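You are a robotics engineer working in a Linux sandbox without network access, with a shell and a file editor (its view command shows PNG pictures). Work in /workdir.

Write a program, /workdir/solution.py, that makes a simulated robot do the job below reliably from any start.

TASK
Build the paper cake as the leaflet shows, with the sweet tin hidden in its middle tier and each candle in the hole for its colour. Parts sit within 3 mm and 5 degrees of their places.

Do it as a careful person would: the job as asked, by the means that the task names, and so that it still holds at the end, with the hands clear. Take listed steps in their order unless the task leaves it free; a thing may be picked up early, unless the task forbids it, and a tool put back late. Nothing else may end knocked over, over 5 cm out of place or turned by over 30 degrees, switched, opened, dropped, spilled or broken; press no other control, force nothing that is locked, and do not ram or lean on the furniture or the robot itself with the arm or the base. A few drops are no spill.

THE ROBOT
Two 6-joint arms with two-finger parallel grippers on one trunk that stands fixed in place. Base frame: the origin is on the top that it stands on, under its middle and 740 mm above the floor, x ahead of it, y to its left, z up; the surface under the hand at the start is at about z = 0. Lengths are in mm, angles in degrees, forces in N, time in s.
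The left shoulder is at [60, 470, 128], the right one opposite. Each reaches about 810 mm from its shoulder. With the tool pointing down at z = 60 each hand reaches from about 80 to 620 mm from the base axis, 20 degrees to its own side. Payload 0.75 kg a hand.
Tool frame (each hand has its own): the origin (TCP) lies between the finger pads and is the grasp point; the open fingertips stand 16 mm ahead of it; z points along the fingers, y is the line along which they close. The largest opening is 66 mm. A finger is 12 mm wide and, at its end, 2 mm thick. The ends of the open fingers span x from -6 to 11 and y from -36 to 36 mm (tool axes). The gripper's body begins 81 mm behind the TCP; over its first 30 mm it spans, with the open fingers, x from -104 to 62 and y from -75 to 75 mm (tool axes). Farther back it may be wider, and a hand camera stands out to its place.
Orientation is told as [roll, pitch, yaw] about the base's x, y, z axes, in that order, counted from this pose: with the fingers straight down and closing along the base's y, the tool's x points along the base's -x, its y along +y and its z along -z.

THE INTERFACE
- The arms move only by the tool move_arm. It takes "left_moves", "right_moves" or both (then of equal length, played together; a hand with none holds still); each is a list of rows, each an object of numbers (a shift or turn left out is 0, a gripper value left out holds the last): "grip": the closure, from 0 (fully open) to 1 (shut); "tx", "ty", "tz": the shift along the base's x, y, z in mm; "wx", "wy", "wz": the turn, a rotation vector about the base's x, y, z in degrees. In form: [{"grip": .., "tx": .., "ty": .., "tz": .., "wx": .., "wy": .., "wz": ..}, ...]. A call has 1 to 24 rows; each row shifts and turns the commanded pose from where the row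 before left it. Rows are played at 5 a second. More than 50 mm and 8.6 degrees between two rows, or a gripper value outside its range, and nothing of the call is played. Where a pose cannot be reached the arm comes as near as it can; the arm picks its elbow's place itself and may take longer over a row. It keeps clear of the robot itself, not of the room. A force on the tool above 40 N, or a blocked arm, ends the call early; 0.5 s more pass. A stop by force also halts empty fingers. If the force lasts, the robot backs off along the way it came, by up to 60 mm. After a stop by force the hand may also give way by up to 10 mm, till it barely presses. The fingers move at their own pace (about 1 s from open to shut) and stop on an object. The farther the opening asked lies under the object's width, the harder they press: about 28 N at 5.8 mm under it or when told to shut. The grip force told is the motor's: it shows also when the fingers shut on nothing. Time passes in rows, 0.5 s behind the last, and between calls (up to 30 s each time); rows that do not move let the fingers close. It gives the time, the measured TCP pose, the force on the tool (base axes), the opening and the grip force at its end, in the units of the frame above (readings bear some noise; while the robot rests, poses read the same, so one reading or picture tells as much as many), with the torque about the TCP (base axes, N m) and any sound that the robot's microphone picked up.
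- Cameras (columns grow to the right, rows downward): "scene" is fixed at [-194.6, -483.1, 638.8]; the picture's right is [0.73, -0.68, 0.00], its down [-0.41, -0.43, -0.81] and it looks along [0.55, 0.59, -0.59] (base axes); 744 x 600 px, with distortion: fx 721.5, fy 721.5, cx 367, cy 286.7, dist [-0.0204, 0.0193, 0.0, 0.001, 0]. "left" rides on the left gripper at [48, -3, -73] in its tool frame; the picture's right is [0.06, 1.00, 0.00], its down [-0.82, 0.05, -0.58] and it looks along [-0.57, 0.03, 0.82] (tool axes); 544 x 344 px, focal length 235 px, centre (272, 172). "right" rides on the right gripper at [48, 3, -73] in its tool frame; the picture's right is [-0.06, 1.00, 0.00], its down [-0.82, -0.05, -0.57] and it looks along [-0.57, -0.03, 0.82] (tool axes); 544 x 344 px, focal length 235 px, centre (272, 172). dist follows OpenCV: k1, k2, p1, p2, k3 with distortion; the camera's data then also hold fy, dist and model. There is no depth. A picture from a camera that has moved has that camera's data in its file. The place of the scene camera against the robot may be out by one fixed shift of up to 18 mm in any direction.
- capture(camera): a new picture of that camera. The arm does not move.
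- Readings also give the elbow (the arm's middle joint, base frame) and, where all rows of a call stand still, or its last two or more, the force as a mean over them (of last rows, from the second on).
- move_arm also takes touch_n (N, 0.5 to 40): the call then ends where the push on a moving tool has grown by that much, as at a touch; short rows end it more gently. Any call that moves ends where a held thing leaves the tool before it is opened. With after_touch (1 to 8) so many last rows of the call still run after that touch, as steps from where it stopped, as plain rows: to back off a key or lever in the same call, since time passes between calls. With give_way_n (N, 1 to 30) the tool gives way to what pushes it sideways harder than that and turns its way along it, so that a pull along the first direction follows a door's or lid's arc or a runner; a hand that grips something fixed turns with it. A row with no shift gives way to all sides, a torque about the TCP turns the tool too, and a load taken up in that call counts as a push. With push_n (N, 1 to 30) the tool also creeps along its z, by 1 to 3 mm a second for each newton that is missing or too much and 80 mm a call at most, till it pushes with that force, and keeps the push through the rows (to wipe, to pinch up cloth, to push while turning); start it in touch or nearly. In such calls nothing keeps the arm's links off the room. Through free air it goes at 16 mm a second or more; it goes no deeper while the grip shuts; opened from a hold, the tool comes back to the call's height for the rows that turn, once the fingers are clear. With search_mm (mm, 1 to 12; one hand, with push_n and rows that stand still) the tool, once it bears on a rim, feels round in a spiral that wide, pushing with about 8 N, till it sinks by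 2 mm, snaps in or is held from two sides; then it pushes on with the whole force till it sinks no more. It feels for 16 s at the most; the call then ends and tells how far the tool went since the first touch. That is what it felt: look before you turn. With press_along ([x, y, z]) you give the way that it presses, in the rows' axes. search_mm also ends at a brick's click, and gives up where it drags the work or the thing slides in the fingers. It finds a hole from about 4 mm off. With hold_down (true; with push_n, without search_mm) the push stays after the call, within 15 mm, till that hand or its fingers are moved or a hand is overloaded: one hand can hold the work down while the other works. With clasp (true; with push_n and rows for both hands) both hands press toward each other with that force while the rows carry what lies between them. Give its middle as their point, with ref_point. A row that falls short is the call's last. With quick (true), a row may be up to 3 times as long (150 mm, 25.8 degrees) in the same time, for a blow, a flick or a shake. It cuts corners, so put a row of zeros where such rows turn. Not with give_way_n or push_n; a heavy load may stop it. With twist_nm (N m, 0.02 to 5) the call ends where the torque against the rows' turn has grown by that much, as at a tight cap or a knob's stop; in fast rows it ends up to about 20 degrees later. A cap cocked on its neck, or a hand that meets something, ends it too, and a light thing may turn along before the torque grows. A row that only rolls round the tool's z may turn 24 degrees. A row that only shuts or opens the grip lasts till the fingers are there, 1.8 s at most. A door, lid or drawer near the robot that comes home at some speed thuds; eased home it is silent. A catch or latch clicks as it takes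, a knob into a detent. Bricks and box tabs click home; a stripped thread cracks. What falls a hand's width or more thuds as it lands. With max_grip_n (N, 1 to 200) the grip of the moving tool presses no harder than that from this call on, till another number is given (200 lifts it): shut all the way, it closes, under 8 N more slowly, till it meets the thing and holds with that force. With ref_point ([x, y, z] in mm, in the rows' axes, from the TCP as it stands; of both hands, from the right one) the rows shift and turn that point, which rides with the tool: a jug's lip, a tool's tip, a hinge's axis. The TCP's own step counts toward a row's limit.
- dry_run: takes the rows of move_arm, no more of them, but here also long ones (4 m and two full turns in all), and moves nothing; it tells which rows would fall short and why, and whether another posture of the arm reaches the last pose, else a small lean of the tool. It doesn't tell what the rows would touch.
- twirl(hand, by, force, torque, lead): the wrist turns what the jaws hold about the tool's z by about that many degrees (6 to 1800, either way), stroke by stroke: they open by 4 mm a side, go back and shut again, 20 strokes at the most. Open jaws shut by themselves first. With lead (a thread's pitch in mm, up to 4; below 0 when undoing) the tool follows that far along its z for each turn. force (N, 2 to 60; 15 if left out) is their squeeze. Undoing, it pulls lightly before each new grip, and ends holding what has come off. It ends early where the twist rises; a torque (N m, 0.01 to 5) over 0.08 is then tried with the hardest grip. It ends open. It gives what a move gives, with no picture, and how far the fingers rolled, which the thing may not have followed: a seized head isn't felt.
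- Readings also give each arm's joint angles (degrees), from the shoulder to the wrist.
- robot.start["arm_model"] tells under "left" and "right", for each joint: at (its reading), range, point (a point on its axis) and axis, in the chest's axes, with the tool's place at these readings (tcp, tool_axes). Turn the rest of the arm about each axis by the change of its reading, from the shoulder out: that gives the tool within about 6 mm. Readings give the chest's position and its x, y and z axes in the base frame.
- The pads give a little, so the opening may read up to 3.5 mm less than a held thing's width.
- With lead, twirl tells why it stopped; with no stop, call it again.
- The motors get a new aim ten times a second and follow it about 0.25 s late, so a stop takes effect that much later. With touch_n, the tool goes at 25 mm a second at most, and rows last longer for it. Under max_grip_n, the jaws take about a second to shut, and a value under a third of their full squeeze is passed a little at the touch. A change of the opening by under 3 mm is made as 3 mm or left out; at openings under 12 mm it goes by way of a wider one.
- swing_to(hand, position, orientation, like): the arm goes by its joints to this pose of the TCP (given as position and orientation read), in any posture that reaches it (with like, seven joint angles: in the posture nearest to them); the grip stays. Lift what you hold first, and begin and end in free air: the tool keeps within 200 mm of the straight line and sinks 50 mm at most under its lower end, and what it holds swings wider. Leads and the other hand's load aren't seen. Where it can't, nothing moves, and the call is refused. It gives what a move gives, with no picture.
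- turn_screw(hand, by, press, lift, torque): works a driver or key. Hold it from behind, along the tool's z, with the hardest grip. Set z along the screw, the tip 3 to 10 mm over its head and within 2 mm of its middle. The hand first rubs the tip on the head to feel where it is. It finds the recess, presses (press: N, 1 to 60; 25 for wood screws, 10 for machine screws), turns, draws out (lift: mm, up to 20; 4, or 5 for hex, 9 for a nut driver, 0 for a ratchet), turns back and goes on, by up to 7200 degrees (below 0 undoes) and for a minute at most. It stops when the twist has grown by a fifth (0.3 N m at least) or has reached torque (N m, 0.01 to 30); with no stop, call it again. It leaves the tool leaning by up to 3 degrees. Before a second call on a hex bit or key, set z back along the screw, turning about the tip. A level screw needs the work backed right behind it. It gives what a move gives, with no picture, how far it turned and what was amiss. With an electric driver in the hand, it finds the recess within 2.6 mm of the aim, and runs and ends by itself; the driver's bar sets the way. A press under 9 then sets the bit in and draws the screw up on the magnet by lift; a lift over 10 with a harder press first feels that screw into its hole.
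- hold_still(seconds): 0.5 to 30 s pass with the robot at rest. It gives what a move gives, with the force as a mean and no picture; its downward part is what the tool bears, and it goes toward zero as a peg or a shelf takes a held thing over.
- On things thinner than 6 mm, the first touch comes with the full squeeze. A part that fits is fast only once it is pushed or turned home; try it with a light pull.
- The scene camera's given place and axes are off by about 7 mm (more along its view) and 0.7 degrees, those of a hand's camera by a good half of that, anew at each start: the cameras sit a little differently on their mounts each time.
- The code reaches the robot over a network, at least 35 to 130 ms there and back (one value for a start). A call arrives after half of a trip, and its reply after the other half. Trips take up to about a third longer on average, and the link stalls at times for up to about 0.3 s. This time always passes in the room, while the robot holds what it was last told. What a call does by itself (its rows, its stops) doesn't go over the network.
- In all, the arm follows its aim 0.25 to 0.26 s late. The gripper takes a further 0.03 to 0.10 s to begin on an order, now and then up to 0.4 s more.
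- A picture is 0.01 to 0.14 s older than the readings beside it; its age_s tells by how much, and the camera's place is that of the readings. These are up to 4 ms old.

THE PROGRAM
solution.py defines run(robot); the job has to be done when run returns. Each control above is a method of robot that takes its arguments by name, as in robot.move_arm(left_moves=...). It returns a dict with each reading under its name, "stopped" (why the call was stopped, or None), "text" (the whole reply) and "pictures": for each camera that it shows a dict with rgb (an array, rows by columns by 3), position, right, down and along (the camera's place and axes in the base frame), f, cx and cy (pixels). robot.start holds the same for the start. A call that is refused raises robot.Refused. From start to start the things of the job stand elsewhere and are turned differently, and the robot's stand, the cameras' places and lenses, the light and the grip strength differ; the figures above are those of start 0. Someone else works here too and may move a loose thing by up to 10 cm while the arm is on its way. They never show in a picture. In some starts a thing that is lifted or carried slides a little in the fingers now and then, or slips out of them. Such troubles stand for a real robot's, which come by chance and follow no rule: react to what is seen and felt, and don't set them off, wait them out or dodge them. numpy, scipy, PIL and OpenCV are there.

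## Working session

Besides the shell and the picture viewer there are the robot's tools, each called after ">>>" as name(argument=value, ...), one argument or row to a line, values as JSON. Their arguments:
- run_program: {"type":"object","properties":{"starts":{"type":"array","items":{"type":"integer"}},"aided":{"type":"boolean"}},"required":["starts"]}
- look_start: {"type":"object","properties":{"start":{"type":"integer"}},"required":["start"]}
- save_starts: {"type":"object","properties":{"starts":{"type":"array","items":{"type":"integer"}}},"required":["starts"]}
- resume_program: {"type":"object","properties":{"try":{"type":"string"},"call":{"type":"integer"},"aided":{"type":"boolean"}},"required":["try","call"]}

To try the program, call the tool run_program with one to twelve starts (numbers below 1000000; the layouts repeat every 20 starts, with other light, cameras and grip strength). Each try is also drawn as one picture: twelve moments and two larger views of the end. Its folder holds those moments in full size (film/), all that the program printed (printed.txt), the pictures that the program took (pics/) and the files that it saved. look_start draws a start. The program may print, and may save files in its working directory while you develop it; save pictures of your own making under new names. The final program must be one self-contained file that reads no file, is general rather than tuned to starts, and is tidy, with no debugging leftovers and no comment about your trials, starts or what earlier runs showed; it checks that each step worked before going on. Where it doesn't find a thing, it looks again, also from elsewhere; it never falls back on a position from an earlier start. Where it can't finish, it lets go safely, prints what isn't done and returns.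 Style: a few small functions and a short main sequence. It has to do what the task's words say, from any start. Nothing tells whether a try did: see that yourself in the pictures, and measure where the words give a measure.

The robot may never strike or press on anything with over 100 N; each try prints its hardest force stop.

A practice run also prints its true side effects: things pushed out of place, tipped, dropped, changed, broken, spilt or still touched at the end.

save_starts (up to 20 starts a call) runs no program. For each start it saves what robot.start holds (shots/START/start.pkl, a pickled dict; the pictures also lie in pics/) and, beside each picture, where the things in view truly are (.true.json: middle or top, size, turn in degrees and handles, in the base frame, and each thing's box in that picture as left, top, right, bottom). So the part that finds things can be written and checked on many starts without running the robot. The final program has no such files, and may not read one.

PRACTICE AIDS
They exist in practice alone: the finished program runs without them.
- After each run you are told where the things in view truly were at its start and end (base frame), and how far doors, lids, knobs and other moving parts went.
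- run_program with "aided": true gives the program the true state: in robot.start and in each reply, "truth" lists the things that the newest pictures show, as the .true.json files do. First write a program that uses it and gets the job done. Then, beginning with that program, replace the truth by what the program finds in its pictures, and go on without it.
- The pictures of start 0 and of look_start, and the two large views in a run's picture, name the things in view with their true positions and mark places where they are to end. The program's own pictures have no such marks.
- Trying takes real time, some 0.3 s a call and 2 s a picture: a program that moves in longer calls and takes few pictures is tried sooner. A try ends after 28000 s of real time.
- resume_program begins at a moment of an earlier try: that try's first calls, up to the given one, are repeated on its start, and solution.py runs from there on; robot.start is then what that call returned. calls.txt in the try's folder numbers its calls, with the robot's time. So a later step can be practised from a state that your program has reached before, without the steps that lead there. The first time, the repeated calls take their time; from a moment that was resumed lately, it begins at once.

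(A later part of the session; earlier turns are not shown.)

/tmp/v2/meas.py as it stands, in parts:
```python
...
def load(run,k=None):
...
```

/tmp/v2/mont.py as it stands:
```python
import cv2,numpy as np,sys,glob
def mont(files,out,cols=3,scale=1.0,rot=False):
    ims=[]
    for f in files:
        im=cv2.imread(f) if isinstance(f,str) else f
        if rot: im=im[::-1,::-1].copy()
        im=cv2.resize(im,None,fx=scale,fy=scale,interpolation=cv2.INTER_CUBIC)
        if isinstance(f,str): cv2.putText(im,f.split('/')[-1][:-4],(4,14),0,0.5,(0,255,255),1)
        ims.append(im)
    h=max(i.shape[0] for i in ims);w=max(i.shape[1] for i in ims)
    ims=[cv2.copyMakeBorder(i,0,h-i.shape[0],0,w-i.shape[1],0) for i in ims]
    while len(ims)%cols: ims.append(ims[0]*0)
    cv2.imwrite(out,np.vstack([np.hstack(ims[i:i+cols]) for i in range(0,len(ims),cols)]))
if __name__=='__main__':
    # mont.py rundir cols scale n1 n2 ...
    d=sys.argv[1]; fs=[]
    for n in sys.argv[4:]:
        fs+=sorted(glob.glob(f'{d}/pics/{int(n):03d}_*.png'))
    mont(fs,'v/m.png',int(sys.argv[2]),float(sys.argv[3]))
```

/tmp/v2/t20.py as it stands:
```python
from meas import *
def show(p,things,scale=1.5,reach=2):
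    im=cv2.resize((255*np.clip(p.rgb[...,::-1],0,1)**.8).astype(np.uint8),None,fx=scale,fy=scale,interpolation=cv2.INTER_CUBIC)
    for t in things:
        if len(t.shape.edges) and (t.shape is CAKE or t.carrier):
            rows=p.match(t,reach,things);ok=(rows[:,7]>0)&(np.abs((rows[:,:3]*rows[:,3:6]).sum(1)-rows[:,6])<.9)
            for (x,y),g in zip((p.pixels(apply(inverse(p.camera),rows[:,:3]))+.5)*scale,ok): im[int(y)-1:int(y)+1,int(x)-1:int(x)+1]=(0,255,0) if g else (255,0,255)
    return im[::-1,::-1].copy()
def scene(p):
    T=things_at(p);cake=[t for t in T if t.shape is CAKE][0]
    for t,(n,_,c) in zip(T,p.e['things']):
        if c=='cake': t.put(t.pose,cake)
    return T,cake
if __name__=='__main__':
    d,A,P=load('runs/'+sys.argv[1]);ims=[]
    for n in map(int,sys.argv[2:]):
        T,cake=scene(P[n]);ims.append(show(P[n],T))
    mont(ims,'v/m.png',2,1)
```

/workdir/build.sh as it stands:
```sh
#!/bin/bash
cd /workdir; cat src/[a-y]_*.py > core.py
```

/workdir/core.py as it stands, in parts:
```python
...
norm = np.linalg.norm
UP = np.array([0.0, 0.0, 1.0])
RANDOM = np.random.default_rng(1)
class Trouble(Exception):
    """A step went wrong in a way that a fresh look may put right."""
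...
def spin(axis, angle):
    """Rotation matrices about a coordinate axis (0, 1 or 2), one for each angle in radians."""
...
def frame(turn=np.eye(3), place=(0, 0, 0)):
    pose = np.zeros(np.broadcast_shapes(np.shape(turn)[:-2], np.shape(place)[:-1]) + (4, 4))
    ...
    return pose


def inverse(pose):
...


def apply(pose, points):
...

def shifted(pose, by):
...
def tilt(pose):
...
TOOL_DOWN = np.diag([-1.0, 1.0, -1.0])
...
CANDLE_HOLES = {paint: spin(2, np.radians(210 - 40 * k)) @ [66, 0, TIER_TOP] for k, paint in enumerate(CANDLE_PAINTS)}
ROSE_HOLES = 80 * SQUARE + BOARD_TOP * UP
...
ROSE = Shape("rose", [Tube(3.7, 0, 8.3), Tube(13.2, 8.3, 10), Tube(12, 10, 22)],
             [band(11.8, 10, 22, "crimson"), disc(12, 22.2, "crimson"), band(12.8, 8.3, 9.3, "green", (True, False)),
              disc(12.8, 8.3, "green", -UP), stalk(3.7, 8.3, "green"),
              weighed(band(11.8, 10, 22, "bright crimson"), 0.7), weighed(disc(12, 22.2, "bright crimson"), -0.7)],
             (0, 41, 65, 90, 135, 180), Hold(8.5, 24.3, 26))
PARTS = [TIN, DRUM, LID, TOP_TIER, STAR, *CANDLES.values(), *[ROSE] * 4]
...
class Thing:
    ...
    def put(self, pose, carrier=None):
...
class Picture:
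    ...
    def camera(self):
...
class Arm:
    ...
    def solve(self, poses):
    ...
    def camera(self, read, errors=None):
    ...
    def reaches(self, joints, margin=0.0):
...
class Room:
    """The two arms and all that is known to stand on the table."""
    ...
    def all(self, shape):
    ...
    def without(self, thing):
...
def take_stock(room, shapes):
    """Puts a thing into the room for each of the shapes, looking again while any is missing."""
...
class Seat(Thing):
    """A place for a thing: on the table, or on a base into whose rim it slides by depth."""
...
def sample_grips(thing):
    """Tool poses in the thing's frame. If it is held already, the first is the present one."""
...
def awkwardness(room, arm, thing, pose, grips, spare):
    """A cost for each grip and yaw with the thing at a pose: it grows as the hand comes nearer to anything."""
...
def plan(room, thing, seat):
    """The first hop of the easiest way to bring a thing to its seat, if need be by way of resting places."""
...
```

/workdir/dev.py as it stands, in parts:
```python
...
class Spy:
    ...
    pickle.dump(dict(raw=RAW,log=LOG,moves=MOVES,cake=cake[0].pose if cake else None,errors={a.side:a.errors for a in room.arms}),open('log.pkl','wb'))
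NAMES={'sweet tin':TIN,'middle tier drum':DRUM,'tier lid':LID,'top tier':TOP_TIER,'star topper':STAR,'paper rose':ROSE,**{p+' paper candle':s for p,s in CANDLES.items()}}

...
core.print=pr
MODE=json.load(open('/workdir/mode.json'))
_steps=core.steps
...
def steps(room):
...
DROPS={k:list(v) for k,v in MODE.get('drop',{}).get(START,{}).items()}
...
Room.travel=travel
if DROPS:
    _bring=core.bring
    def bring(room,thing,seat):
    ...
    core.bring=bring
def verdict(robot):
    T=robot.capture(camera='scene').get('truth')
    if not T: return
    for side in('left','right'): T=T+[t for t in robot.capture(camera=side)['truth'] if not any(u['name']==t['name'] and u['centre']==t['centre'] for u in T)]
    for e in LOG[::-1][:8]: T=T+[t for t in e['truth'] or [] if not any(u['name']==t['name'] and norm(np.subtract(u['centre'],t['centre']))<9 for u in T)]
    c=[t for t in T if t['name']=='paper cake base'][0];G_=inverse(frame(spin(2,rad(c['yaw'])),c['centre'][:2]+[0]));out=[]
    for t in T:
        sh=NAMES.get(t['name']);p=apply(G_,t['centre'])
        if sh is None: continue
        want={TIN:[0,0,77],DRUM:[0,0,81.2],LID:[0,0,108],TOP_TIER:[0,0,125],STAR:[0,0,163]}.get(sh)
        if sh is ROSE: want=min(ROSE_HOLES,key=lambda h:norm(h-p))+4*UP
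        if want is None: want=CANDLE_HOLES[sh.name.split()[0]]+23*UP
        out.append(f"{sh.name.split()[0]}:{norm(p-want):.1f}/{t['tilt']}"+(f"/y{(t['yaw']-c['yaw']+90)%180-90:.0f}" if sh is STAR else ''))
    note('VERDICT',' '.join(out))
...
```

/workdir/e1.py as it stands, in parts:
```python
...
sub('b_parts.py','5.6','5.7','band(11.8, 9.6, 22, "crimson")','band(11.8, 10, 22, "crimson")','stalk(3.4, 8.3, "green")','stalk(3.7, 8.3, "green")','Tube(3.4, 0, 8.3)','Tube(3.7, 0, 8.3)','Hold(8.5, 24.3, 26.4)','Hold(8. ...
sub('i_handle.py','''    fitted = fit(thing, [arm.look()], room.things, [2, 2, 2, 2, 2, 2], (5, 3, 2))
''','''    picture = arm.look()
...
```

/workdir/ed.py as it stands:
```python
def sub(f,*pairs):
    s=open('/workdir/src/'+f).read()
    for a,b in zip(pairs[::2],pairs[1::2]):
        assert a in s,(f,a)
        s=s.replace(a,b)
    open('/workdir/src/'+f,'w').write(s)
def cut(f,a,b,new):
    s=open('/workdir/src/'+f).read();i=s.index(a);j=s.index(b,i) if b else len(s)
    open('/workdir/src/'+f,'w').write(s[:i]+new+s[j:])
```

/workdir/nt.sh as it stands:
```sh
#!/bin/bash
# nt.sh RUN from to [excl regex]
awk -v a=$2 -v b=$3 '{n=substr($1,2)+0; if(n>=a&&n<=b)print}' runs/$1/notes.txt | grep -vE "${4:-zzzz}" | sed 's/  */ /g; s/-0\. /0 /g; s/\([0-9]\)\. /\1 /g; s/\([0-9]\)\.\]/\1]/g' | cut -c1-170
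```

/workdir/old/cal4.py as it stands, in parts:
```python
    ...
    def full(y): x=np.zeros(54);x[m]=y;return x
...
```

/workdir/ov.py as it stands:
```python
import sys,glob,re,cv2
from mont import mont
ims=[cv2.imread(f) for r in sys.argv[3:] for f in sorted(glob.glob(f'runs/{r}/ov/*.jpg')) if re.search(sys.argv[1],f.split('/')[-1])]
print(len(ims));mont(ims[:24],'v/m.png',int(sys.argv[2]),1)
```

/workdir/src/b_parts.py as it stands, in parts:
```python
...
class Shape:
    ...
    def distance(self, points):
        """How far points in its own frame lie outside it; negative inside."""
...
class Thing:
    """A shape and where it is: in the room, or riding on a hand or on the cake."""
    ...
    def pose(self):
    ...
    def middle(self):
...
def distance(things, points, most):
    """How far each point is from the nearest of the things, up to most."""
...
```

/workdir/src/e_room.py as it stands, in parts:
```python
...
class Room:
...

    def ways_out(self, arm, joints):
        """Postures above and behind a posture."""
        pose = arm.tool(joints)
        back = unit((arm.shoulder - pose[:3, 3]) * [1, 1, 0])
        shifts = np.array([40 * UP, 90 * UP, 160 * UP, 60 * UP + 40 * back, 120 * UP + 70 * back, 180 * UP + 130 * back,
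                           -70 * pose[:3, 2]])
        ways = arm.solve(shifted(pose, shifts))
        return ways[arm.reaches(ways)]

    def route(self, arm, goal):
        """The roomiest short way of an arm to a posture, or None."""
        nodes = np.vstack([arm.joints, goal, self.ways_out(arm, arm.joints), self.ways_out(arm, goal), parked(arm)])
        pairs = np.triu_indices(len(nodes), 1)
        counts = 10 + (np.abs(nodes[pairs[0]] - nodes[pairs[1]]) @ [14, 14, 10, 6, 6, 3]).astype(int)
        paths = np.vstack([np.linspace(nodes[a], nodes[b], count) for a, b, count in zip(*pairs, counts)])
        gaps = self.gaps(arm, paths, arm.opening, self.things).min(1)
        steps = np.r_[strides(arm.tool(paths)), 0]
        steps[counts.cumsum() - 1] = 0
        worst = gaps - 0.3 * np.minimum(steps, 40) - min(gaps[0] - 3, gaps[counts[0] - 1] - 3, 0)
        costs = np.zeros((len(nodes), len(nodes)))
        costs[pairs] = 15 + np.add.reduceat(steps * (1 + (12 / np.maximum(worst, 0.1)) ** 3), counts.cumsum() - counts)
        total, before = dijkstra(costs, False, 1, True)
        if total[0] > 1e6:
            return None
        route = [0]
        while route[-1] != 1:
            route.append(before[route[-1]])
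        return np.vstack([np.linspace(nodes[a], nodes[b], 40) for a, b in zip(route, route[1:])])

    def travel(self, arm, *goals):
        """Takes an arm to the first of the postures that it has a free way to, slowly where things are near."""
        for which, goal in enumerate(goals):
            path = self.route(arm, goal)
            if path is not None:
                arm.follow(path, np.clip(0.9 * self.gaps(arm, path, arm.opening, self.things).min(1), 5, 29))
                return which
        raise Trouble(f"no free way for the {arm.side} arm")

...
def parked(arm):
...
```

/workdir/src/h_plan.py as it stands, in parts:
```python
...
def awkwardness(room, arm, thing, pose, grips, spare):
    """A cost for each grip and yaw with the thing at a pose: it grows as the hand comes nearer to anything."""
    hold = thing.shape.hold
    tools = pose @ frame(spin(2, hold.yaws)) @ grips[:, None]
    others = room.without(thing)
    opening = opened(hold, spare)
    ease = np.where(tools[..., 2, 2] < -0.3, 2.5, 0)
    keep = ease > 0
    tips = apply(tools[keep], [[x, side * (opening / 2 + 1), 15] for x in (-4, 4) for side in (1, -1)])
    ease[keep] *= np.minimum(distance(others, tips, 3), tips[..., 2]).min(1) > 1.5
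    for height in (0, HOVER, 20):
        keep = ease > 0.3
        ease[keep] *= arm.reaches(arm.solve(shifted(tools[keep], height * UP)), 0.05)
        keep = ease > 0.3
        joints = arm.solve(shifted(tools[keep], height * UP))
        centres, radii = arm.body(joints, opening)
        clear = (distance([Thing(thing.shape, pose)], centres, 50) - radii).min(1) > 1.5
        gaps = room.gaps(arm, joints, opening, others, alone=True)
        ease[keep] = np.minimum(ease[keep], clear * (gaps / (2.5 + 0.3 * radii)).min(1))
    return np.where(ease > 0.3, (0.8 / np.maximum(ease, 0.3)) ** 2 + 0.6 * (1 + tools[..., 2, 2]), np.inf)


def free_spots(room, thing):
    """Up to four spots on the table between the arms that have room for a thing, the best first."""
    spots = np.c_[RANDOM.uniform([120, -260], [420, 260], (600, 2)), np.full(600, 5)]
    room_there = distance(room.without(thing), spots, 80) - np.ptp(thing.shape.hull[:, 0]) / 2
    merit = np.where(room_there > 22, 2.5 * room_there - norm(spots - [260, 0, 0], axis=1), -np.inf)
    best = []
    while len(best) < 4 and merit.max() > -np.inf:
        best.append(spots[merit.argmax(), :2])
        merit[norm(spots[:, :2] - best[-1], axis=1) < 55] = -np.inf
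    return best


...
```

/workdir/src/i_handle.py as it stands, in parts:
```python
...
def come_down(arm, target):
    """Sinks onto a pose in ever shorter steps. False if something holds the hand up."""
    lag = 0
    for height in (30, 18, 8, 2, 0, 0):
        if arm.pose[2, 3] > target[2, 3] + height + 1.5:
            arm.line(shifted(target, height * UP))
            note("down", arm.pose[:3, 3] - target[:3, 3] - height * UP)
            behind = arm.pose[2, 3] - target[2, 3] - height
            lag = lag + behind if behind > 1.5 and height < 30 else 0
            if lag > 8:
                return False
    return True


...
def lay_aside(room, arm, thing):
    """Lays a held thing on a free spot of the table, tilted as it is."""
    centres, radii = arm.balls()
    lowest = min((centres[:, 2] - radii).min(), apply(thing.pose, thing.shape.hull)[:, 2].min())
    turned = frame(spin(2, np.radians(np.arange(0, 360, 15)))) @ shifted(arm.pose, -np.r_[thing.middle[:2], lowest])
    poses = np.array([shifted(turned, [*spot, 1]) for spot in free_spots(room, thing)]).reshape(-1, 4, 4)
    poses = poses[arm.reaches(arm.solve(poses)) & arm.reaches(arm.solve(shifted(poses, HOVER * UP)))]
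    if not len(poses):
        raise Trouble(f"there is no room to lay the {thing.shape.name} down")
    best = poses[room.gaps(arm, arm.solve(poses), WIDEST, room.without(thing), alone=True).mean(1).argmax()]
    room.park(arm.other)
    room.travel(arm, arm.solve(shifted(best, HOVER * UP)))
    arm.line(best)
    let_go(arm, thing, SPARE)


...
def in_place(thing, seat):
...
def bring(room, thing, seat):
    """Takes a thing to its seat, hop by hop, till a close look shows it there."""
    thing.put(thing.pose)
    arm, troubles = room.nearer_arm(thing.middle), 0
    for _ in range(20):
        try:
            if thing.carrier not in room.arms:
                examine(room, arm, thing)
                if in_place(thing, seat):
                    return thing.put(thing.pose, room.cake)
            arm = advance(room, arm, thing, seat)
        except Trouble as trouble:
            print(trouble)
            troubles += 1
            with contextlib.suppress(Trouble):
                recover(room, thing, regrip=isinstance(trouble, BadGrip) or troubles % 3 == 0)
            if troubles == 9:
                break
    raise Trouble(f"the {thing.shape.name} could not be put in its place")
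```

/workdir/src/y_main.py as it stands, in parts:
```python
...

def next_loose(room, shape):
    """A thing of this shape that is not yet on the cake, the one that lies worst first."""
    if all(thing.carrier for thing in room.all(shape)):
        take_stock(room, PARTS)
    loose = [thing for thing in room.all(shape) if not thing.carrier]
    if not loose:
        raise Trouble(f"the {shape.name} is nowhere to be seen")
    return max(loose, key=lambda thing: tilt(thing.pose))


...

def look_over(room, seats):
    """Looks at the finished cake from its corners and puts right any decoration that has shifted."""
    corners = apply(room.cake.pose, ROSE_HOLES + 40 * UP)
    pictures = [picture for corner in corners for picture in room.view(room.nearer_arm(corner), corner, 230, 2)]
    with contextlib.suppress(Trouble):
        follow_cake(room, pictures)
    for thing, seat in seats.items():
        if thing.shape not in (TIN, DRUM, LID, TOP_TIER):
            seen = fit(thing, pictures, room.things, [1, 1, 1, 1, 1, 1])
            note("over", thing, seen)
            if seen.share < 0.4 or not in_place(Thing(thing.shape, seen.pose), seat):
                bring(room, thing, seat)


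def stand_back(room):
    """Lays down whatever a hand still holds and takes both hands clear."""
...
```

```bash
cd /workdir && grep -A6 "^\[1803" runs/027_start18/notes.txt | cut -c1-130 | tail -6; python3 - <<'E'
import pickle,numpy as np
d=pickle.load(open('runs/027_start18/log.pkl','rb'))
for k in range(1803,1820):
    n,a,o=d['raw'][k]
    if 'right_position' in o: print(k,o['right_position'],o['right_joint angles'],o['stopped'])
E
cat > t37.py <<'E'
from meas import *
from t20 import scene
import time
def setup(run,n,name,pose=None):
    d,A,P=load('runs/'+run);p=P[n];T,cake=scene(p)
    for a in A.values(): a.read,a.opening=p.e['all'][a.side]
    room=Room.__new__(Room);room.things=T;room.cake=cake;room.arms=tuple(A.values());room.floor=30
    th=min([t for t in T if t.shape.name==name and not t.carrier],key=lambda t:norm(t.middle-p.camera[:3,3]))
    if th.shape is ROSE: place=min((h for h in ROSE_HOLES if all(norm(apply(cake.pose,h)-t.middle)>15 for t in T)),key=lambda h:-apply(cake.pose,h)[1])-8.3*UP;depth=8.3
    else: place=CANDLE_HOLES[name.split()[0]]-15*UP;depth=15
    return room,th,Seat(frame(cake.pose[:3,:3],apply(cake.pose,place)),cake,depth)
def last_pic(run,call):
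    d=pickle.load(open(f'runs/{run}/log.pkl','rb'));return max(k for k,e in enumerate(d['log']) if e['call']<=call)
CASES=[('027_start16',710,'red candle'),('027_start16',965,'green candle'),('027_start18',968,'yellow candle'),('027_start18',1468,'rose'),('027_start19',888,'pink candle'),('027_start19',1000,'pink candle')]
if __name__=='__main__':
  for run,call,name in CASES:
    room,th,seat=setup(run,last_pic(run,call),name);out=[];t0=time.time()
    for k in range(4):
        try: h=plan(room,th,seat);out.append(f"{h.arm.side[0]} {plan.info[0]:.0f}/{plan.info[1]}/{plan.info[3]:.1f},{plan.info[4]:.1f},{plan.info[5]:.1f}")
        except Trouble: out.append('-')
    print(name,th.middle.round(),f'{tilt(th.pose):.0f}',th.pose[:2,2].round(1),' | '.join(out),f'{(time.time()-t0)/4:.1f}s')
E
export OMP_NUM_THREADS=1 OPENBLAS_NUM_THREADS=1; python3 t37.py
```

```text
[1815 #364] held rose s0.61 n33 d[-0.   1.9 -0.5 -1.8  0.7  0. ] tip[1.19 1.05 0.66] #362:[0.1 0.2 0.6] #363:[ 0. -0.  0.] #364:[ 
[1819 #364] TROUBLE the right arm fell short
[1820 #364] plan rose right lean93 z19 to[ 134. -116.   13.] t90 [ 8.3 33.   1.   0.   0.7  0. ]
[1820 #364] TROUBLE no free way for the left arm
[1821 #364] plan rose right lean93 z19 to[155. -30.  13.] t90 [9.1 7.  1.  0.  1.8 0. ]
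[1821 #364] TROUBLE no free way for the left arm
1803 [252.5, -149.0, 31.8] [57.1, 13.8, 0.0, 111.7, 4.5, 54.4, -132.7] None
1804 [251.2, -149.4, 77.0] [57.3, 9.2, 0.0, 108.3, 4.0, 62.6, -131.8] None
1805 [190.3, -101.4, 96.3] [65.5, 8.7, 0.0, 105.5, 11.1, 62.9, -37.8] None
1806 [149.9, -75.8, 68.4] [70.6, 12.2, 0.0, 107.1, 16.1, 56.4, 17.6] None
1807 [149.3, -78.1, 38.4] [70.4, 14.9, 0.0, 109.9, 17.7, 51.3, 15.5] None
1808 [304.8, -270.2, 201.9] [35.4, -8.0, 0.0, 104.3, 6.1, 83.9, 1.8] None
1809 [301.1, -404.3, 267.8] [15.0, -18.5, 0.0, 101.7, 0.3, 99.5, -7.6] None
1810 [301.4, -404.3, 268.5] [15.0, -18.5, 0.0, 101.5, 0.3, 99.5, -7.6] None
1812 [301.6, -404.4, 268.9] [15.0, -18.5, 0.0, 101.4, 0.3, 99.5, -7.6] None
1813 [301.6, -404.4, 269.1] [14.9, -18.6, 0.0, 101.4, 0.3, 99.5, -7.6] None
1816 [269.7, -333.9, 213.4] [30.2, -18.9, 0.0, 112.4, 3.5, 89.0, 3.0] None
1817 [235.9, -263.8, 160.5] [44.6, -14.3, 0.0, 118.7, 6.9, 76.9, 11.4] None
1818 [203.9, -193.7, 107.7] [56.3, -5.2, 0.0, 120.4, 10.8, 63.4, 15.7] None
1819 [187.7, -149.8, 66.3] [62.1, 3.8, 0.0, 118.7, 13.0, 55.2, 16.8] None
red candle [168. -96.   5.] 91 [-0.2  1. ] - | - | - | - 1.4s
green candle [429. -94.   6.] 88 [0.5 0.9] - | - | - | - 1.5s
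yellow candle [162. -14.   7.] 90 [ 0.3 -1. ] - | - | - | - 1.3s
rose [ 264. -139.   22.] 88 [-1.  -0.1] - | - | - | - 1.6s
pink candle [ 353. -355.   16.] 98 [ 1. -0.] - | - | - | - 1.3s
pink candle [126. -57.   6.] 89 [ 0.1 -1. ] - | - | - | - 1.2s
```

```bash
cd /workdir && python3 - <<'E'
from ed import *
sub('h_plan.py','''    hold = thing.shape.hold
    tools = pose @ frame(spin(2, hold.yaws)) @ grips[:, None]
''','''    hold = thing.shape.hold
    pose = shifted(pose, 2.5 * UP * (tilt(pose) > 45))  # the fingertips may touch what a thing lies on
    tools = pose @ frame(spin(2, hold.yaws)) @ grips[:, None]
''')
sub('e_room.py','''    def ways_out(self, arm, joints):
        """Postures above and behind a posture."""''','''    def ways_out(self, arm, joints, extra):
        """Postures above and behind a posture, and some extra ones anywhere around it."""''',
'''-70 * pose[:3, 2]])''','''-70 * pose[:3, 2], *RANDOM.normal(40 * UP, 60, (extra, 3))])''',
'def route(self, arm, goal):','def route(self, arm, goal, extra=0):',
'self.ways_out(arm, arm.joints), self.ways_out(arm, goal), parked(arm)])','parked(arm), *(self.ways_out(arm, end, extra) for end in (arm.joints, goal))])',
'''        for which, goal in enumerate(goals):
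            path = self.route(arm, goal)
''','''        for extra, which in [(0, which) for which in range(len(goals))] + [(12, 0)] * 2:
            path = self.route(arm, goals[which], extra)
''')
E
./build.sh; export OMP_NUM_THREADS=1 OPENBLAS_NUM_THREADS=1; python3 t37.py
```

```text
red candle [168. -96.   5.] 91 [-0.2  1. ] r 9/25/0.8,0.6,0.8 | r 15/27/1.8,0.9,0.7 | r 13/36/1.5,0.9,0.8 | r 13/35/2.2,0.6,0.8 1.6s
green candle [429. -94.   6.] 88 [0.5 0.9] r 8/32/0.6,0.4,0.9 | r 8/31/0.6,0.5,0.9 | r 12/25/1.0,0.7,0.7 | r 18/35/1.9,1.4,0.7 1.7s
yellow candle [162. -14.   7.] 90 [ 0.3 -1. ] r 4/1/1.9,0.2,0.2 | r 4/1/1.2,0.2,0.2 | r 4/1/1.1,0.4,0.5 | r 4/1/0.7,0.5,0.7 0.2s
rose [ 264. -139.   22.] 88 [-1.  -0.1] - | - | - | - 2.1s
pink candle [ 353. -355.   16.] 98 [ 1. -0.] - | r 9/29/2.5,0.7,0.6 | r 16/31/3.8,2.1,0.5 | r 12/29/5.1,1.3,0.5 1.4s
pink candle [126. -57.   6.] 89 [ 0.1 -1. ] - | - | - | - 1.5s
```

```bash
cd /workdir && cat > t38.py <<'E'
from t37 import *
room,th,seat=setup('027_start18',last_pic('027_start18',1468),'rose')
np.random.seed(0)
g=np.vstack([sample_grips(th) for _ in range(4)]);print(len(g))
tray=[t for t in room.things if t.shape is RACK_TRAY][0];print(apply(inverse(tray.pose),th.middle),(inverse(tray.pose)@th.pose)[:3,2])
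for sp in(10,7,4):
    for a in room.arms:
        w=awkwardness(room,a,th,th.pose,g,sp).min(1);print(sp,a.side,np.isfinite(w).sum(),np.sort(w)[:3])
print([ (t.shape.name,t.middle.round()) for t in room.things if norm(t.middle-th.middle)<90])
E
export OMP_NUM_THREADS=1 OPENBLAS_NUM_THREADS=1; python3 t38.py; python3 ov.py '^(1461)' 3 027_start18
```

```text
4228
[-100.74   93.21   19.8 ] [-1.   -0.05  0.03]
10 left 0 [inf inf inf]
10 right 0 [inf inf inf]
7 left 0 [inf inf inf]
7 right 0 [inf inf inf]
4 left 0 [inf inf inf]
4 right 0 [inf inf inf]
[('rose', array([ 264., -139.,   22.])), ('rose', array([ 254., -169.,   18.]))]
3
```

View /workdir/v/m.png

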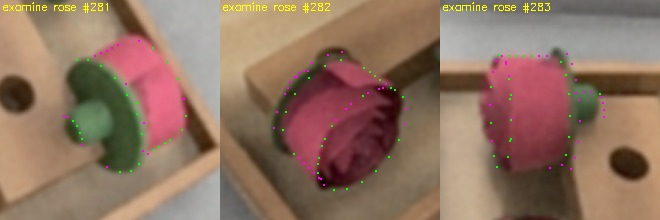

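```bash
cd /workdir && python3 - <<'E'
from ed import *
cut('y_main.py','def next_loose','def look_over','''def fill(room, shape, seat):
    """Brings a thing of this shape to a seat and returns it. Of several, the one that lies worst is tried first."""
    if all(thing.carrier for thing in room.all(shape)):
        take_stock(room, PARTS)
    for thing in sorted((thing for thing in room.all(shape) if not thing.carrier), key=lambda thing: -tilt(thing.pose)):
        if bring(room, thing, seat):
            return thing
        stand_back(room)
    raise Trouble(f"no {shape.name} could be put in its place")


def build(room):
    """Does the steps in their order. Returns the seat of each thing."""
    seats = {}
    for shape, base_shape, place, depth in steps(room):
        base = room.all(base_shape)[0]
        seat = Seat(frame(room.cake.pose[:3, :3], apply(base.pose, place)), base, depth)
        seats[fill(room, shape, seat)] = seat
    return seats


''')
sub('y_main.py','''            if seen.share < 0.4 or not in_place(Thing(thing.shape, seen.pose), seat):
                bring(room, thing, seat)
''','''            if (seen.share < 0.4 or not in_place(Thing(thing.shape, seen.pose), seat)) and not bring(room, thing, seat):
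                raise Trouble(f"the {thing.shape.name} has left its place")
''')
sub('i_handle.py','''till a close look shows it there."""''','''till a close look shows it there. False if that fails."""''','''                    return thing.put(thing.pose, room.cake)
''','''                    thing.put(thing.pose, room.cake)
                    return True
''','''    raise Trouble(f"the {thing.shape.name} could not be put in its place")
''','''    return False
''','for spot in free_spots(room, thing)]).reshape','for spot in free_spots(room, thing, arm)]).reshape')
cut('h_plan.py','def free_spots','    best = []','''def free_spots(room, thing, arm=None):
    """Up to four spots on the table with room for a thing, the best first: between the arms, or handy for one."""
    spots = np.c_[RANDOM.uniform([120, -330], [420, 330], (800, 2)), np.full(800, 5)]
    room_there = distance(room.without(thing), spots, 80) - np.ptp(thing.shape.hull[:, 0]) / 2
    handy = arm.reaches(arm.solve(frame(TOOL_DOWN, spots)), 0.12) if arm else np.abs(spots[:, 1]) < 260
    merit = np.where(handy & (room_there > 22), 2.5 * room_there - norm(spots - [260, 0, 0], axis=1), -np.inf)
''')
s=open('dev.py').read()
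i=s.index('if DROPS:');j=s.index('def verdict')
s=s[:i]+s[j:]
open('dev.py','w').write(s)
import json
json.dump({"drop":{
 "20":{"top tier":[0.5],"red candle":[0],"green candle":[0.5],"rose":[0,None,0.6]},
 "21":{"sweet tin":[0.4],"drum":[0.7],"orange candle":[0.3],"blue candle":[1],"rose":[None,1]},
 "22":{"lid":[0.7],"yellow candle":[0],"purple candle":[0.8],"pink candle":[0.15],"rose":[0.3,None,0.8]},
 "24":{"top tier":[0.8],"red candle":[0.9],"blue candle":[0.4],"pink candle":[0.6],"rose":[None,None,0]},
 "25":{"drum":[0.3],"orange candle":[0],"green candle":[0],"purple candle":[0.2],"rose":[0.9]},
 "26":{"star":[0],"yellow candle":[0.7],"rose":[0.5]}}},open('mode.json','w'))
E
./build.sh; python3 -c "import core"; export OMP_NUM_THREADS=1 OPENBLAS_NUM_THREADS=1; python3 - <<'E'
from t37 import *
for run,call,name in CASES[::2]:
    room,th,seat=setup(run,last_pic(run,call),name)
    print([np.round(free_spots(room,th,a)).tolist() for a in (None,*room.arms)])
E
```

```text
[[[155.0, 16.0], [152.0, 88.0], [161.0, -50.0], [202.0, 50.0]], [[209.0, 123.0], [130.0, 301.0]], [[255.0, -115.0], [330.0, -120.0], [416.0, -124.0], [130.0, -322.0]]]
[[[158.0, 28.0], [154.0, -30.0], [161.0, 98.0], [149.0, -86.0]], [[213.0, 152.0], [298.0, 160.0], [156.0, 267.0], [188.0, 205.0]], [[158.0, -288.0], [212.0, -233.0], [203.0, -321.0]]]
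[[[143.0, 9.0], [161.0, 71.0], [125.0, -68.0], [126.0, 117.0]], [[312.0, 77.0], [148.0, 270.0], [179.0, 212.0], [149.0, 325.0]], [[130.0, -316.0], [167.0, -233.0], [188.0, -323.0]]]
```

>>> run_program(
  starts=[20,21,22,24,25,26],
  aided=true,
)

```text
start 20: the program ran to its end; ended at 3612 s after 1575 calls; force stops 0; side effects: none; picture: runs/028_start20/film.png
truly, at the start (base frame, mm): paper cake base middle [400.0, 44.0, 34.0], turned -95.0 degrees; middle tier drum middle [430.0, 247.0, 29.0], turned -95.0 degrees; sweet tin middle [418.0, 389.0, 17.0], turned 56.0 degrees; tier lid middle [296.0, 258.0, 20.0], turned -95.0 degrees; top tier middle [307.0, 374.0, 27.0], turned -95.0 degrees; star topper middle [445.0, -308.0, 45.0], turned -91.0 degrees; red paper candle middle [447.0, -200.0, 46.0], turned -91.0 degrees; orange paper candle middle [361.0, -252.0, 46.0], turned -91.0 degrees; yellow paper candle middle [363.0, -144.0, 46.0], turned -91.0 degrees; green paper candle middle [446.0, -254.0, 46.0], turned -91.0 degrees; blue paper candle middle [360.0, -306.0, 46.0], turned -91.0 degrees; purple paper candle middle [448.0, -146.0, 46.0], turned -91.0 degrees; pink paper candle middle [362.0, -198.0, 46.0], turned -91.0 degrees; paper rose middle [189.0, -86.0, 12.0], turned -24.0 degrees; paper rose middle [251.0, -151.0, 21.0], turned -65.0 degrees; paper rose middle [332.0, -314.0, 20.0], turned -19.0 degrees
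truly, at the end (base frame, mm): paper cake base middle [400.0, 48.0, 34.0], turned -95.0 degrees; middle tier drum middle [401.0, 48.0, 81.0], turned -127.0 degrees; tier lid middle [400.0, 48.0, 107.0], turned 6.0 degrees; top tier middle [400.0, 49.0, 124.0], turned -108.0 degrees; star topper middle [401.0, 49.0, 163.0], turned -95.0 degrees; yellow paper candle middle [454.0, 85.0, 83.0], turned -179.0 degrees; green paper candle middle [466.0, 42.0, 83.0], turned 64.0 degrees; blue paper candle middle [447.0, 1.0, 83.0], turned -141.0 degrees; purple paper candle middle [406.0, -18.0, 83.0], turned 50.0 degrees; pink paper candle middle [363.0, -6.0, 83.0], turned -149.0 degrees; paper rose middle [487.0, 120.0, 17.0], turned 31.0 degrees; paper rose middle [328.0, 134.0, 17.0], turned -100.0 degrees; paper rose middle [314.0, -25.0, 17.0], turned -109.0 degrees; tier tray middle [366.0, 304.0, 8.0], turned -95.0 degrees; candle tray middle [361.0, -225.0, 11.0], turned -91.0 degrees
dropped on purpose
dropped on purpose
dropped on purpose
the fingers cannot get down to the green candle
dropped on purpose
dropped on purpose
the rose has turned in the hand

start 21: the program ran to its end; ended at 619 s after 218 calls; force stops 0; side effects: none; picture: runs/028_start21/film.png
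truly, at the start (base frame, mm): paper cake base middle [356.0, 44.0, 34.0], turned -112.0 degrees; middle tier drum middle [433.0, 253.0, 29.0], turned -90.0 degrees; sweet tin middle [466.0, 389.0, 17.0], turned 158.0 degrees; tier lid middle [299.0, 253.0, 20.0], turned -90.0 degrees; top tier middle [300.0, 370.0, 27.0], turned -90.0 degrees; star topper middle [452.0, -307.0, 45.0], turned -92.0 degrees; red paper candle middle [455.0, -199.0, 46.0], turned -92.0 degrees; orange paper candle middle [369.0, -250.0, 46.0], turned -92.0 degrees; yellow paper candle middle [372.0, -142.0, 46.0], turned -92.0 degrees; green paper candle middle [454.0, -253.0, 46.0], turned -92.0 degrees; blue paper candle middle [367.0, -304.0, 46.0], turned -92.0 degrees; purple paper candle middle [457.0, -145.0, 46.0], turned -92.0 degrees; pink paper candle middle [370.0, -196.0, 46.0], turned -92.0 degrees; paper rose middle [195.0, -80.0, 12.0], turned -84.0 degrees; paper rose middle [286.0, -193.0, 23.0], turned -92.0 degrees; paper rose middle [211.0, -170.0, 12.0], turned -177.0 degrees
truly, at the end (base frame, mm): paper cake base middle [356.0, 44.0, 34.0], turned -112.0 degrees; middle tier drum middle [433.0, 253.0, 29.0], turned -90.0 degrees; sweet tin middle [456.0, 267.0, 30.0], turned 123.0 degrees; tier lid middle [299.0, 253.0, 20.0], turned -90.0 degrees; top tier middle [300.0, 370.0, 27.0], turned -90.0 degrees; star topper middle [452.0, -307.0, 45.0], turned -92.0 degrees; red paper candle middle [455.0, -199.0, 46.0], turned -92.0 degrees; orange paper candle middle [369.0, -250.0, 46.0], turned -92.0 degrees; yellow paper candle middle [372.0, -142.0, 46.0], turned -92.0 degrees; green paper candle middle [454.0, -253.0, 46.0], turned -92.0 degrees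; blue paper candle middle [367.0, -304.0, 46.0], turned -92.0 degrees; purple paper candle middle [457.0, -145.0, 46.0], turned -92.0 degrees; pink paper candle middle [370.0, -196.0, 46.0], turned -92.0 degrees; paper rose middle [195.0, -80.0, 12.0], turned -84.0 degrees; paper rose middle [286.0, -193.0, 23.0], turned -92.0 degrees; paper rose middle [211.0, -170.0, 12.0], turned -177.0 degrees
dropped on purpose
no way to bring the sweet tin to its place
no way to bring the sweet tin to its place
no way to bring the sweet tin to its place
no way to bring the sweet tin to its place
no way to bring the sweet tin to its place
no way to bring the sweet tin to its place
no way to bring the sweet tin to its place
no way to bring the sweet tin to its place
Not done, as no sweet tin could be put in its place. Still to be placed: sweet tin, drum, lid, top tier, star, red candle, orange candle, yellow candle, green candle, blue candle, purple candle, pink candle, rose, rose, rose, rose

start 22: the program ran to its end; ended at 4821 s after 2132 calls; force stops 1, the hardest at 50 N; side effects: none; picture: runs/028_start22/film.png
truly, at the start (base frame, mm): paper cake base middle [388.0, 43.0, 34.0], turned -106.0 degrees; middle tier drum middle [427.0, 267.0, 29.0], turned 98.0 degrees; sweet tin middle [422.0, 376.0, 17.0], turned 83.0 degrees; tier lid middle [286.0, 270.0, 20.0], turned -88.0 degrees; top tier middle [301.0, 398.0, 27.0], turned -50.0 degrees; star topper middle [461.0, -307.0, 45.0], turned -87.0 degrees; red paper candle middle [455.0, -199.0, 46.0], turned -87.0 degrees; orange paper candle middle [373.0, -258.0, 46.0], turned -87.0 degrees; yellow paper candle middle [367.0, -150.0, 46.0], turned -87.0 degrees; green paper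 candle middle [458.0, -253.0, 46.0], turned -87.0 degrees; blue paper candle middle [376.0, -312.0, 46.0], turned -87.0 degrees; purple paper candle middle [452.0, -145.0, 46.0], turned -87.0 degrees; pink paper candle middle [370.0, -204.0, 46.0], turned -87.0 degrees; paper rose middle [249.0, -111.0, 11.0], turned 81.0 degrees; paper rose middle [206.0, -98.0, 12.0], turned -178.0 degrees; paper rose middle [265.0, -325.0, 21.0], turned -144.0 degrees
truly, at the end (base frame, mm): paper cake base middle [387.0, 44.0, 34.0], turned -107.0 degrees; middle tier drum middle [387.0, 43.0, 81.0], turned -6.0 degrees; tier lid middle [387.0, 43.0, 107.0], turned -21.0 degrees; top tier middle [387.0, 42.0, 124.0], turned -76.0 degrees; star topper middle [387.0, 42.0, 163.0], turned 71.0 degrees; red paper candle middle [372.0, 108.0, 83.0], turned -53.0 degrees; orange paper candle middle [417.0, 103.0, 83.0], turned -86.0 degrees; yellow paper candle middle [448.0, 70.0, 83.0], turned -168.0 degrees; green paper candle middle [450.0, 24.0, 83.0], turned 80.0 degrees; pink paper candle middle [339.0, -1.0, 83.0], turned -13.0 degrees; paper rose middle [288.0, -9.0, 17.0], turned 92.0 degrees; paper rose middle [334.0, 144.0, 17.0], turned 0.0 degrees; tier tray middle [350.0, 325.0, 8.0], turned -88.0 degrees; candle tray middle [372.0, -231.0, 11.0], turned -87.0 degrees; paper cake leaflet middle [631.0, 136.0, 133.0], turned -91.0 degrees
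dropped on purpose
dropped on purpose
dropped on purpose
the fingers missed the purple candle
the purple candle does not go in
the purple candle had moved
the right arm stopped: stopped in row 3 (right hand): the force on the tool passed its limit at 50 N (the readings are from after the stop); the commanded pose is now the measured one
the purple candle does not go in
the fingers cannot get down to the purple candle
dropped on purpose
the pink candle has turned in the hand
dropped on purpose
no way to bring the rose to its place
dropped on purpose
the rose had moved

start 24: the program ran to its end; ended at 2886 s after 1194 calls; force stops 0; side effects: none; picture: runs/028_start24/film.png
truly, at the start (base frame, mm): paper cake base middle [304.0, 50.0, 34.0], turned 175.0 degrees; middle tier drum middle [433.0, 252.0, 29.0], turned -87.0 degrees; sweet tin middle [411.0, 374.0, 17.0], turned -141.0 degrees; tier lid middle [299.0, 245.0, 20.0], turned -87.0 degrees; top tier middle [330.0, 364.0, 27.0], turned 133.0 degrees; star topper middle [450.0, -296.0, 45.0], turned -90.0 degrees; red paper candle middle [450.0, -188.0, 46.0], turned -90.0 degrees; orange paper candle middle [365.0, -242.0, 46.0], turned -90.0 degrees; yellow paper candle middle [365.0, -134.0, 46.0], turned -90.0 degrees; green paper candle middle [450.0, -242.0, 46.0], turned -90.0 degrees; blue paper candle middle [365.0, -296.0, 46.0], turned -90.0 degrees; purple paper candle middle [450.0, -134.0, 46.0], turned -90.0 degrees; pink paper candle middle [365.0, -188.0, 46.0], turned -90.0 degrees; paper rose middle [299.0, -350.0, 13.0], turned -176.0 degrees; paper rose middle [193.0, -132.0, 12.0], turned -101.0 degrees; paper rose middle [340.0, -280.0, 20.0], turned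 22.0 degrees
truly, at the end (base frame, mm): paper cake base middle [305.0, 49.0, 34.0], turned 175.0 degrees; middle tier drum middle [306.0, 49.0, 81.0], turned 169.0 degrees; tier lid middle [306.0, 49.0, 107.0], turned -81.0 degrees; top tier middle [306.0, 49.0, 124.0], turned 129.0 degrees; star topper middle [307.0, 49.0, 163.0], turned 175.0 degrees; red paper candle middle [365.0, 76.0, 83.0], turned -105.0 degrees; orange paper candle middle [369.0, 32.0, 83.0], turned 53.0 degrees; yellow paper candle middle [342.0, -5.0, 83.0], turned 51.0 degrees; green paper candle middle [299.0, -16.0, 83.0], turned 6.0 degrees; blue paper candle middle [300.0, -209.0, 14.0], turned 2.0 degrees; purple paper candle middle [450.0, -135.0, 46.0], turned -90.0 degrees; pink paper candle middle [366.0, -192.0, 46.0], turned -90.0 degrees; paper rose middle [299.0, -350.0, 13.0], turned -176.0 degrees; paper rose middle [191.0, -193.0, 12.0], turned -178.0 degrees; paper rose middle [193.0, -132.0, 12.0], turned -101.0 degrees; paper rose middle [339.0, -280.0, 20.0], turned 22.0 degrees
dropped on purpose
the top tier had moved
the top tier had moved
the top tier had moved
dropped on purpose
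dropped on purpose
the blue candle had moved
no way to bring the blue candle to its place
no way to bring the blue candle to its place
no way to bring the blue candle to its place
no way to bring the blue candle to its place
no way to bring the blue candle to its place
no way to bring the blue candle to its place
no way to bring the blue candle to its place
Not done, as no blue candle could be put in its place. Still to be placed: blue candle, purple candle, pink candle, rose, rose, rose, rose

start 25: the program ran to its end; ended at 3228 s after 1474 calls; force stops 0; side effects: cake candle purple is still touched; picture: runs/028_start25/film.png
truly, at the start (base frame, mm): paper cake base middle [324.0, -21.0, 34.0], turned -87.0 degrees; middle tier drum middle [373.0, 202.0, 29.0], turned -103.0 degrees; sweet tin middle [387.0, 294.0, 17.0], turned -125.0 degrees; tier lid middle [243.0, 232.0, 20.0], turned -103.0 degrees; top tier middle [270.0, 346.0, 27.0], turned -103.0 degrees; star topper middle [422.0, -346.0, 45.0], turned -85.0 degrees; red paper candle middle [413.0, -239.0, 46.0], turned -85.0 degrees; orange paper candle middle [333.0, -300.0, 46.0], turned -85.0 degrees; yellow paper candle middle [323.0, -193.0, 46.0], turned -85.0 degrees; green paper candle middle [417.0, -293.0, 46.0], turned -85.0 degrees; blue paper candle middle [338.0, -354.0, 46.0], turned -85.0 degrees; purple paper candle middle [408.0, -185.0, 46.0], turned -85.0 degrees; pink paper candle middle [328.0, -247.0, 46.0], turned -85.0 degrees; paper rose middle [136.0, -169.0, 12.0], turned 25.0 degrees; paper rose middle [216.0, -261.0, 20.0], turned 128.0 degrees; paper rose middle [248.0, -308.0, 23.0], turned -85.0 degrees
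truly, at the end (base frame, mm): paper cake base middle [311.0, -7.0, 34.0], turned -92.0 degrees; middle tier drum middle [311.0, -7.0, 81.0], turned 63.0 degrees; tier lid middle [310.0, -6.0, 107.0], turned -144.0 degrees; top tier middle [310.0, -6.0, 124.0], turned -94.0 degrees; star topper middle [310.0, -6.0, 163.0], turned 120.0 degrees; red paper candle middle [280.0, 51.0, 83.0], turned 37.0 degrees; orange paper candle middle [324.0, 57.0, 83.0], turned -79.0 degrees; green paper candle middle [377.0, -10.0, 83.0], turned -73.0 degrees; blue paper candle middle [360.0, -51.0, 83.0], turned -73.0 degrees; purple paper candle middle [136.0, -329.0, 86.0], turned 134.0 degrees; pink paper candle middle [327.0, -246.0, 46.0], turned -85.0 degrees; paper rose middle [136.0, -169.0, 12.0], turned 25.0 degrees; paper rose middle [215.0, -261.0, 20.0], turned 128.0 degrees; paper rose middle [247.0, -308.0, 23.0], turned -85.0 degrees; paper rose middle [153.0, -243.0, 12.0], turned -75.0 degrees; candle tray middle [329.0, -273.0, 11.0], turned -85.0 degrees
dropped on purpose
dropped on purpose
dropped on purpose
dropped on purpose
the purple candle does not go in
the purple candle does not go in
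the hand has no room to set the purple candle down
no way to bring the purple candle to its place
no way to bring the purple candle to its place
no way to bring the purple candle to its place
no way to bring the purple candle to its place
no way to bring the purple candle to its place
Not done, as no purple candle could be put in its place. Still to be placed: purple candle, pink candle, rose, rose, rose, rose

start 26: the program ran to its end; ended at 966 s after 375 calls; force stops 0; side effects: none; picture: runs/028_start26/film.png
truly, at the start (base frame, mm): paper cake base middle [407.0, 45.0, 34.0], turned -98.0 degrees; middle tier drum middle [433.0, 253.0, 29.0], turned -90.0 degrees; sweet tin middle [398.0, 389.0, 17.0], turned 135.0 degrees; tier lid middle [299.0, 253.0, 20.0], turned -90.0 degrees; top tier middle [300.0, 370.0, 27.0], turned -90.0 degrees; star topper middle [442.0, -311.0, 45.0], turned -94.0 degrees; red paper candle middle [449.0, -203.0, 46.0], turned -94.0 degrees; orange paper candle middle [361.0, -252.0, 46.0], turned -94.0 degrees; yellow paper candle middle [368.0, -144.0, 46.0], turned -94.0 degrees; green paper candle middle [446.0, -257.0, 46.0], turned -94.0 degrees; blue paper candle middle [358.0, -306.0, 46.0], turned -94.0 degrees; purple paper candle middle [452.0, -149.0, 46.0], turned -94.0 degrees; pink paper candle middle [364.0, -198.0, 46.0], turned -94.0 degrees; paper rose middle [247.0, -82.0, 13.0], turned -180.0 degrees; paper rose middle [253.0, -174.0, 19.0], turned -24.0 degrees; paper rose middle [191.0, -184.0, 12.0], turned -88.0 degrees
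truly, at the end (base frame, mm): paper cake base middle [406.0, 46.0, 34.0], turned -98.0 degrees; middle tier drum middle [406.0, 46.0, 81.0], turned -1.0 degrees; tier lid middle [406.0, 47.0, 107.0], turned 161.0 degrees; top tier middle [406.0, 48.0, 124.0], turned -20.0 degrees; star topper middle [171.0, -256.0, 4.0], turned -73.0 degrees; red paper candle middle [449.0, -203.0, 46.0], turned -94.0 degrees; orange paper candle middle [361.0, -252.0, 46.0], turned -94.0 degrees; yellow paper candle middle [367.0, -144.0, 46.0], turned -94.0 degrees; green paper candle middle [445.0, -257.0, 46.0], turned -94.0 degrees; blue paper candle middle [357.0, -306.0, 46.0], turned -94.0 degrees; purple paper candle middle [452.0, -150.0, 46.0], turned -94.0 degrees; pink paper candle middle [364.0, -198.0, 46.0], turned -94.0 degrees; paper rose middle [247.0, -82.0, 13.0], turned -180.0 degrees; paper rose middle [253.0, -174.0, 19.0], turned -25.0 degrees; paper rose middle [191.0, -184.0, 12.0], turned -88.0 degrees; paper rose middle [306.0, -307.0, 22.0], turned 81.0 degrees
dropped on purpose
no way to bring the star to its place
no way to bring the star to its place
no way to bring the star to its place
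no way to bring the star to its place
no way to bring the star to its place
no way to bring the star to its place
no way to bring the star to its place
no way to bring the star to its place
Not done, as no star could be put in its place. Still to be placed: star, red candle, orange candle, yellow candle, green candle, blue candle, purple candle, pink candle, rose, rose, rose, rose
```

```bash
cd /workdir; X="miss|lower|down|settled|cake|in place|confirm"; grep -n "DROP purple" runs/028_start2[25]/notes.txt; ./nt.sh 028_start25 1000 1500 "$X" | sed 's/ #[0-9]*:.*//' | awk '/DROP purple/{p=1} p' | cut -c1-110 | head -32
```

```text
runs/028_start22/notes.txt:424:[872 #170] DROP purple candle [397.4 -206.3 210.1]
runs/028_start25/notes.txt:423:[880 #174] DROP purple candle [387.3 -169.8 103.4]
```

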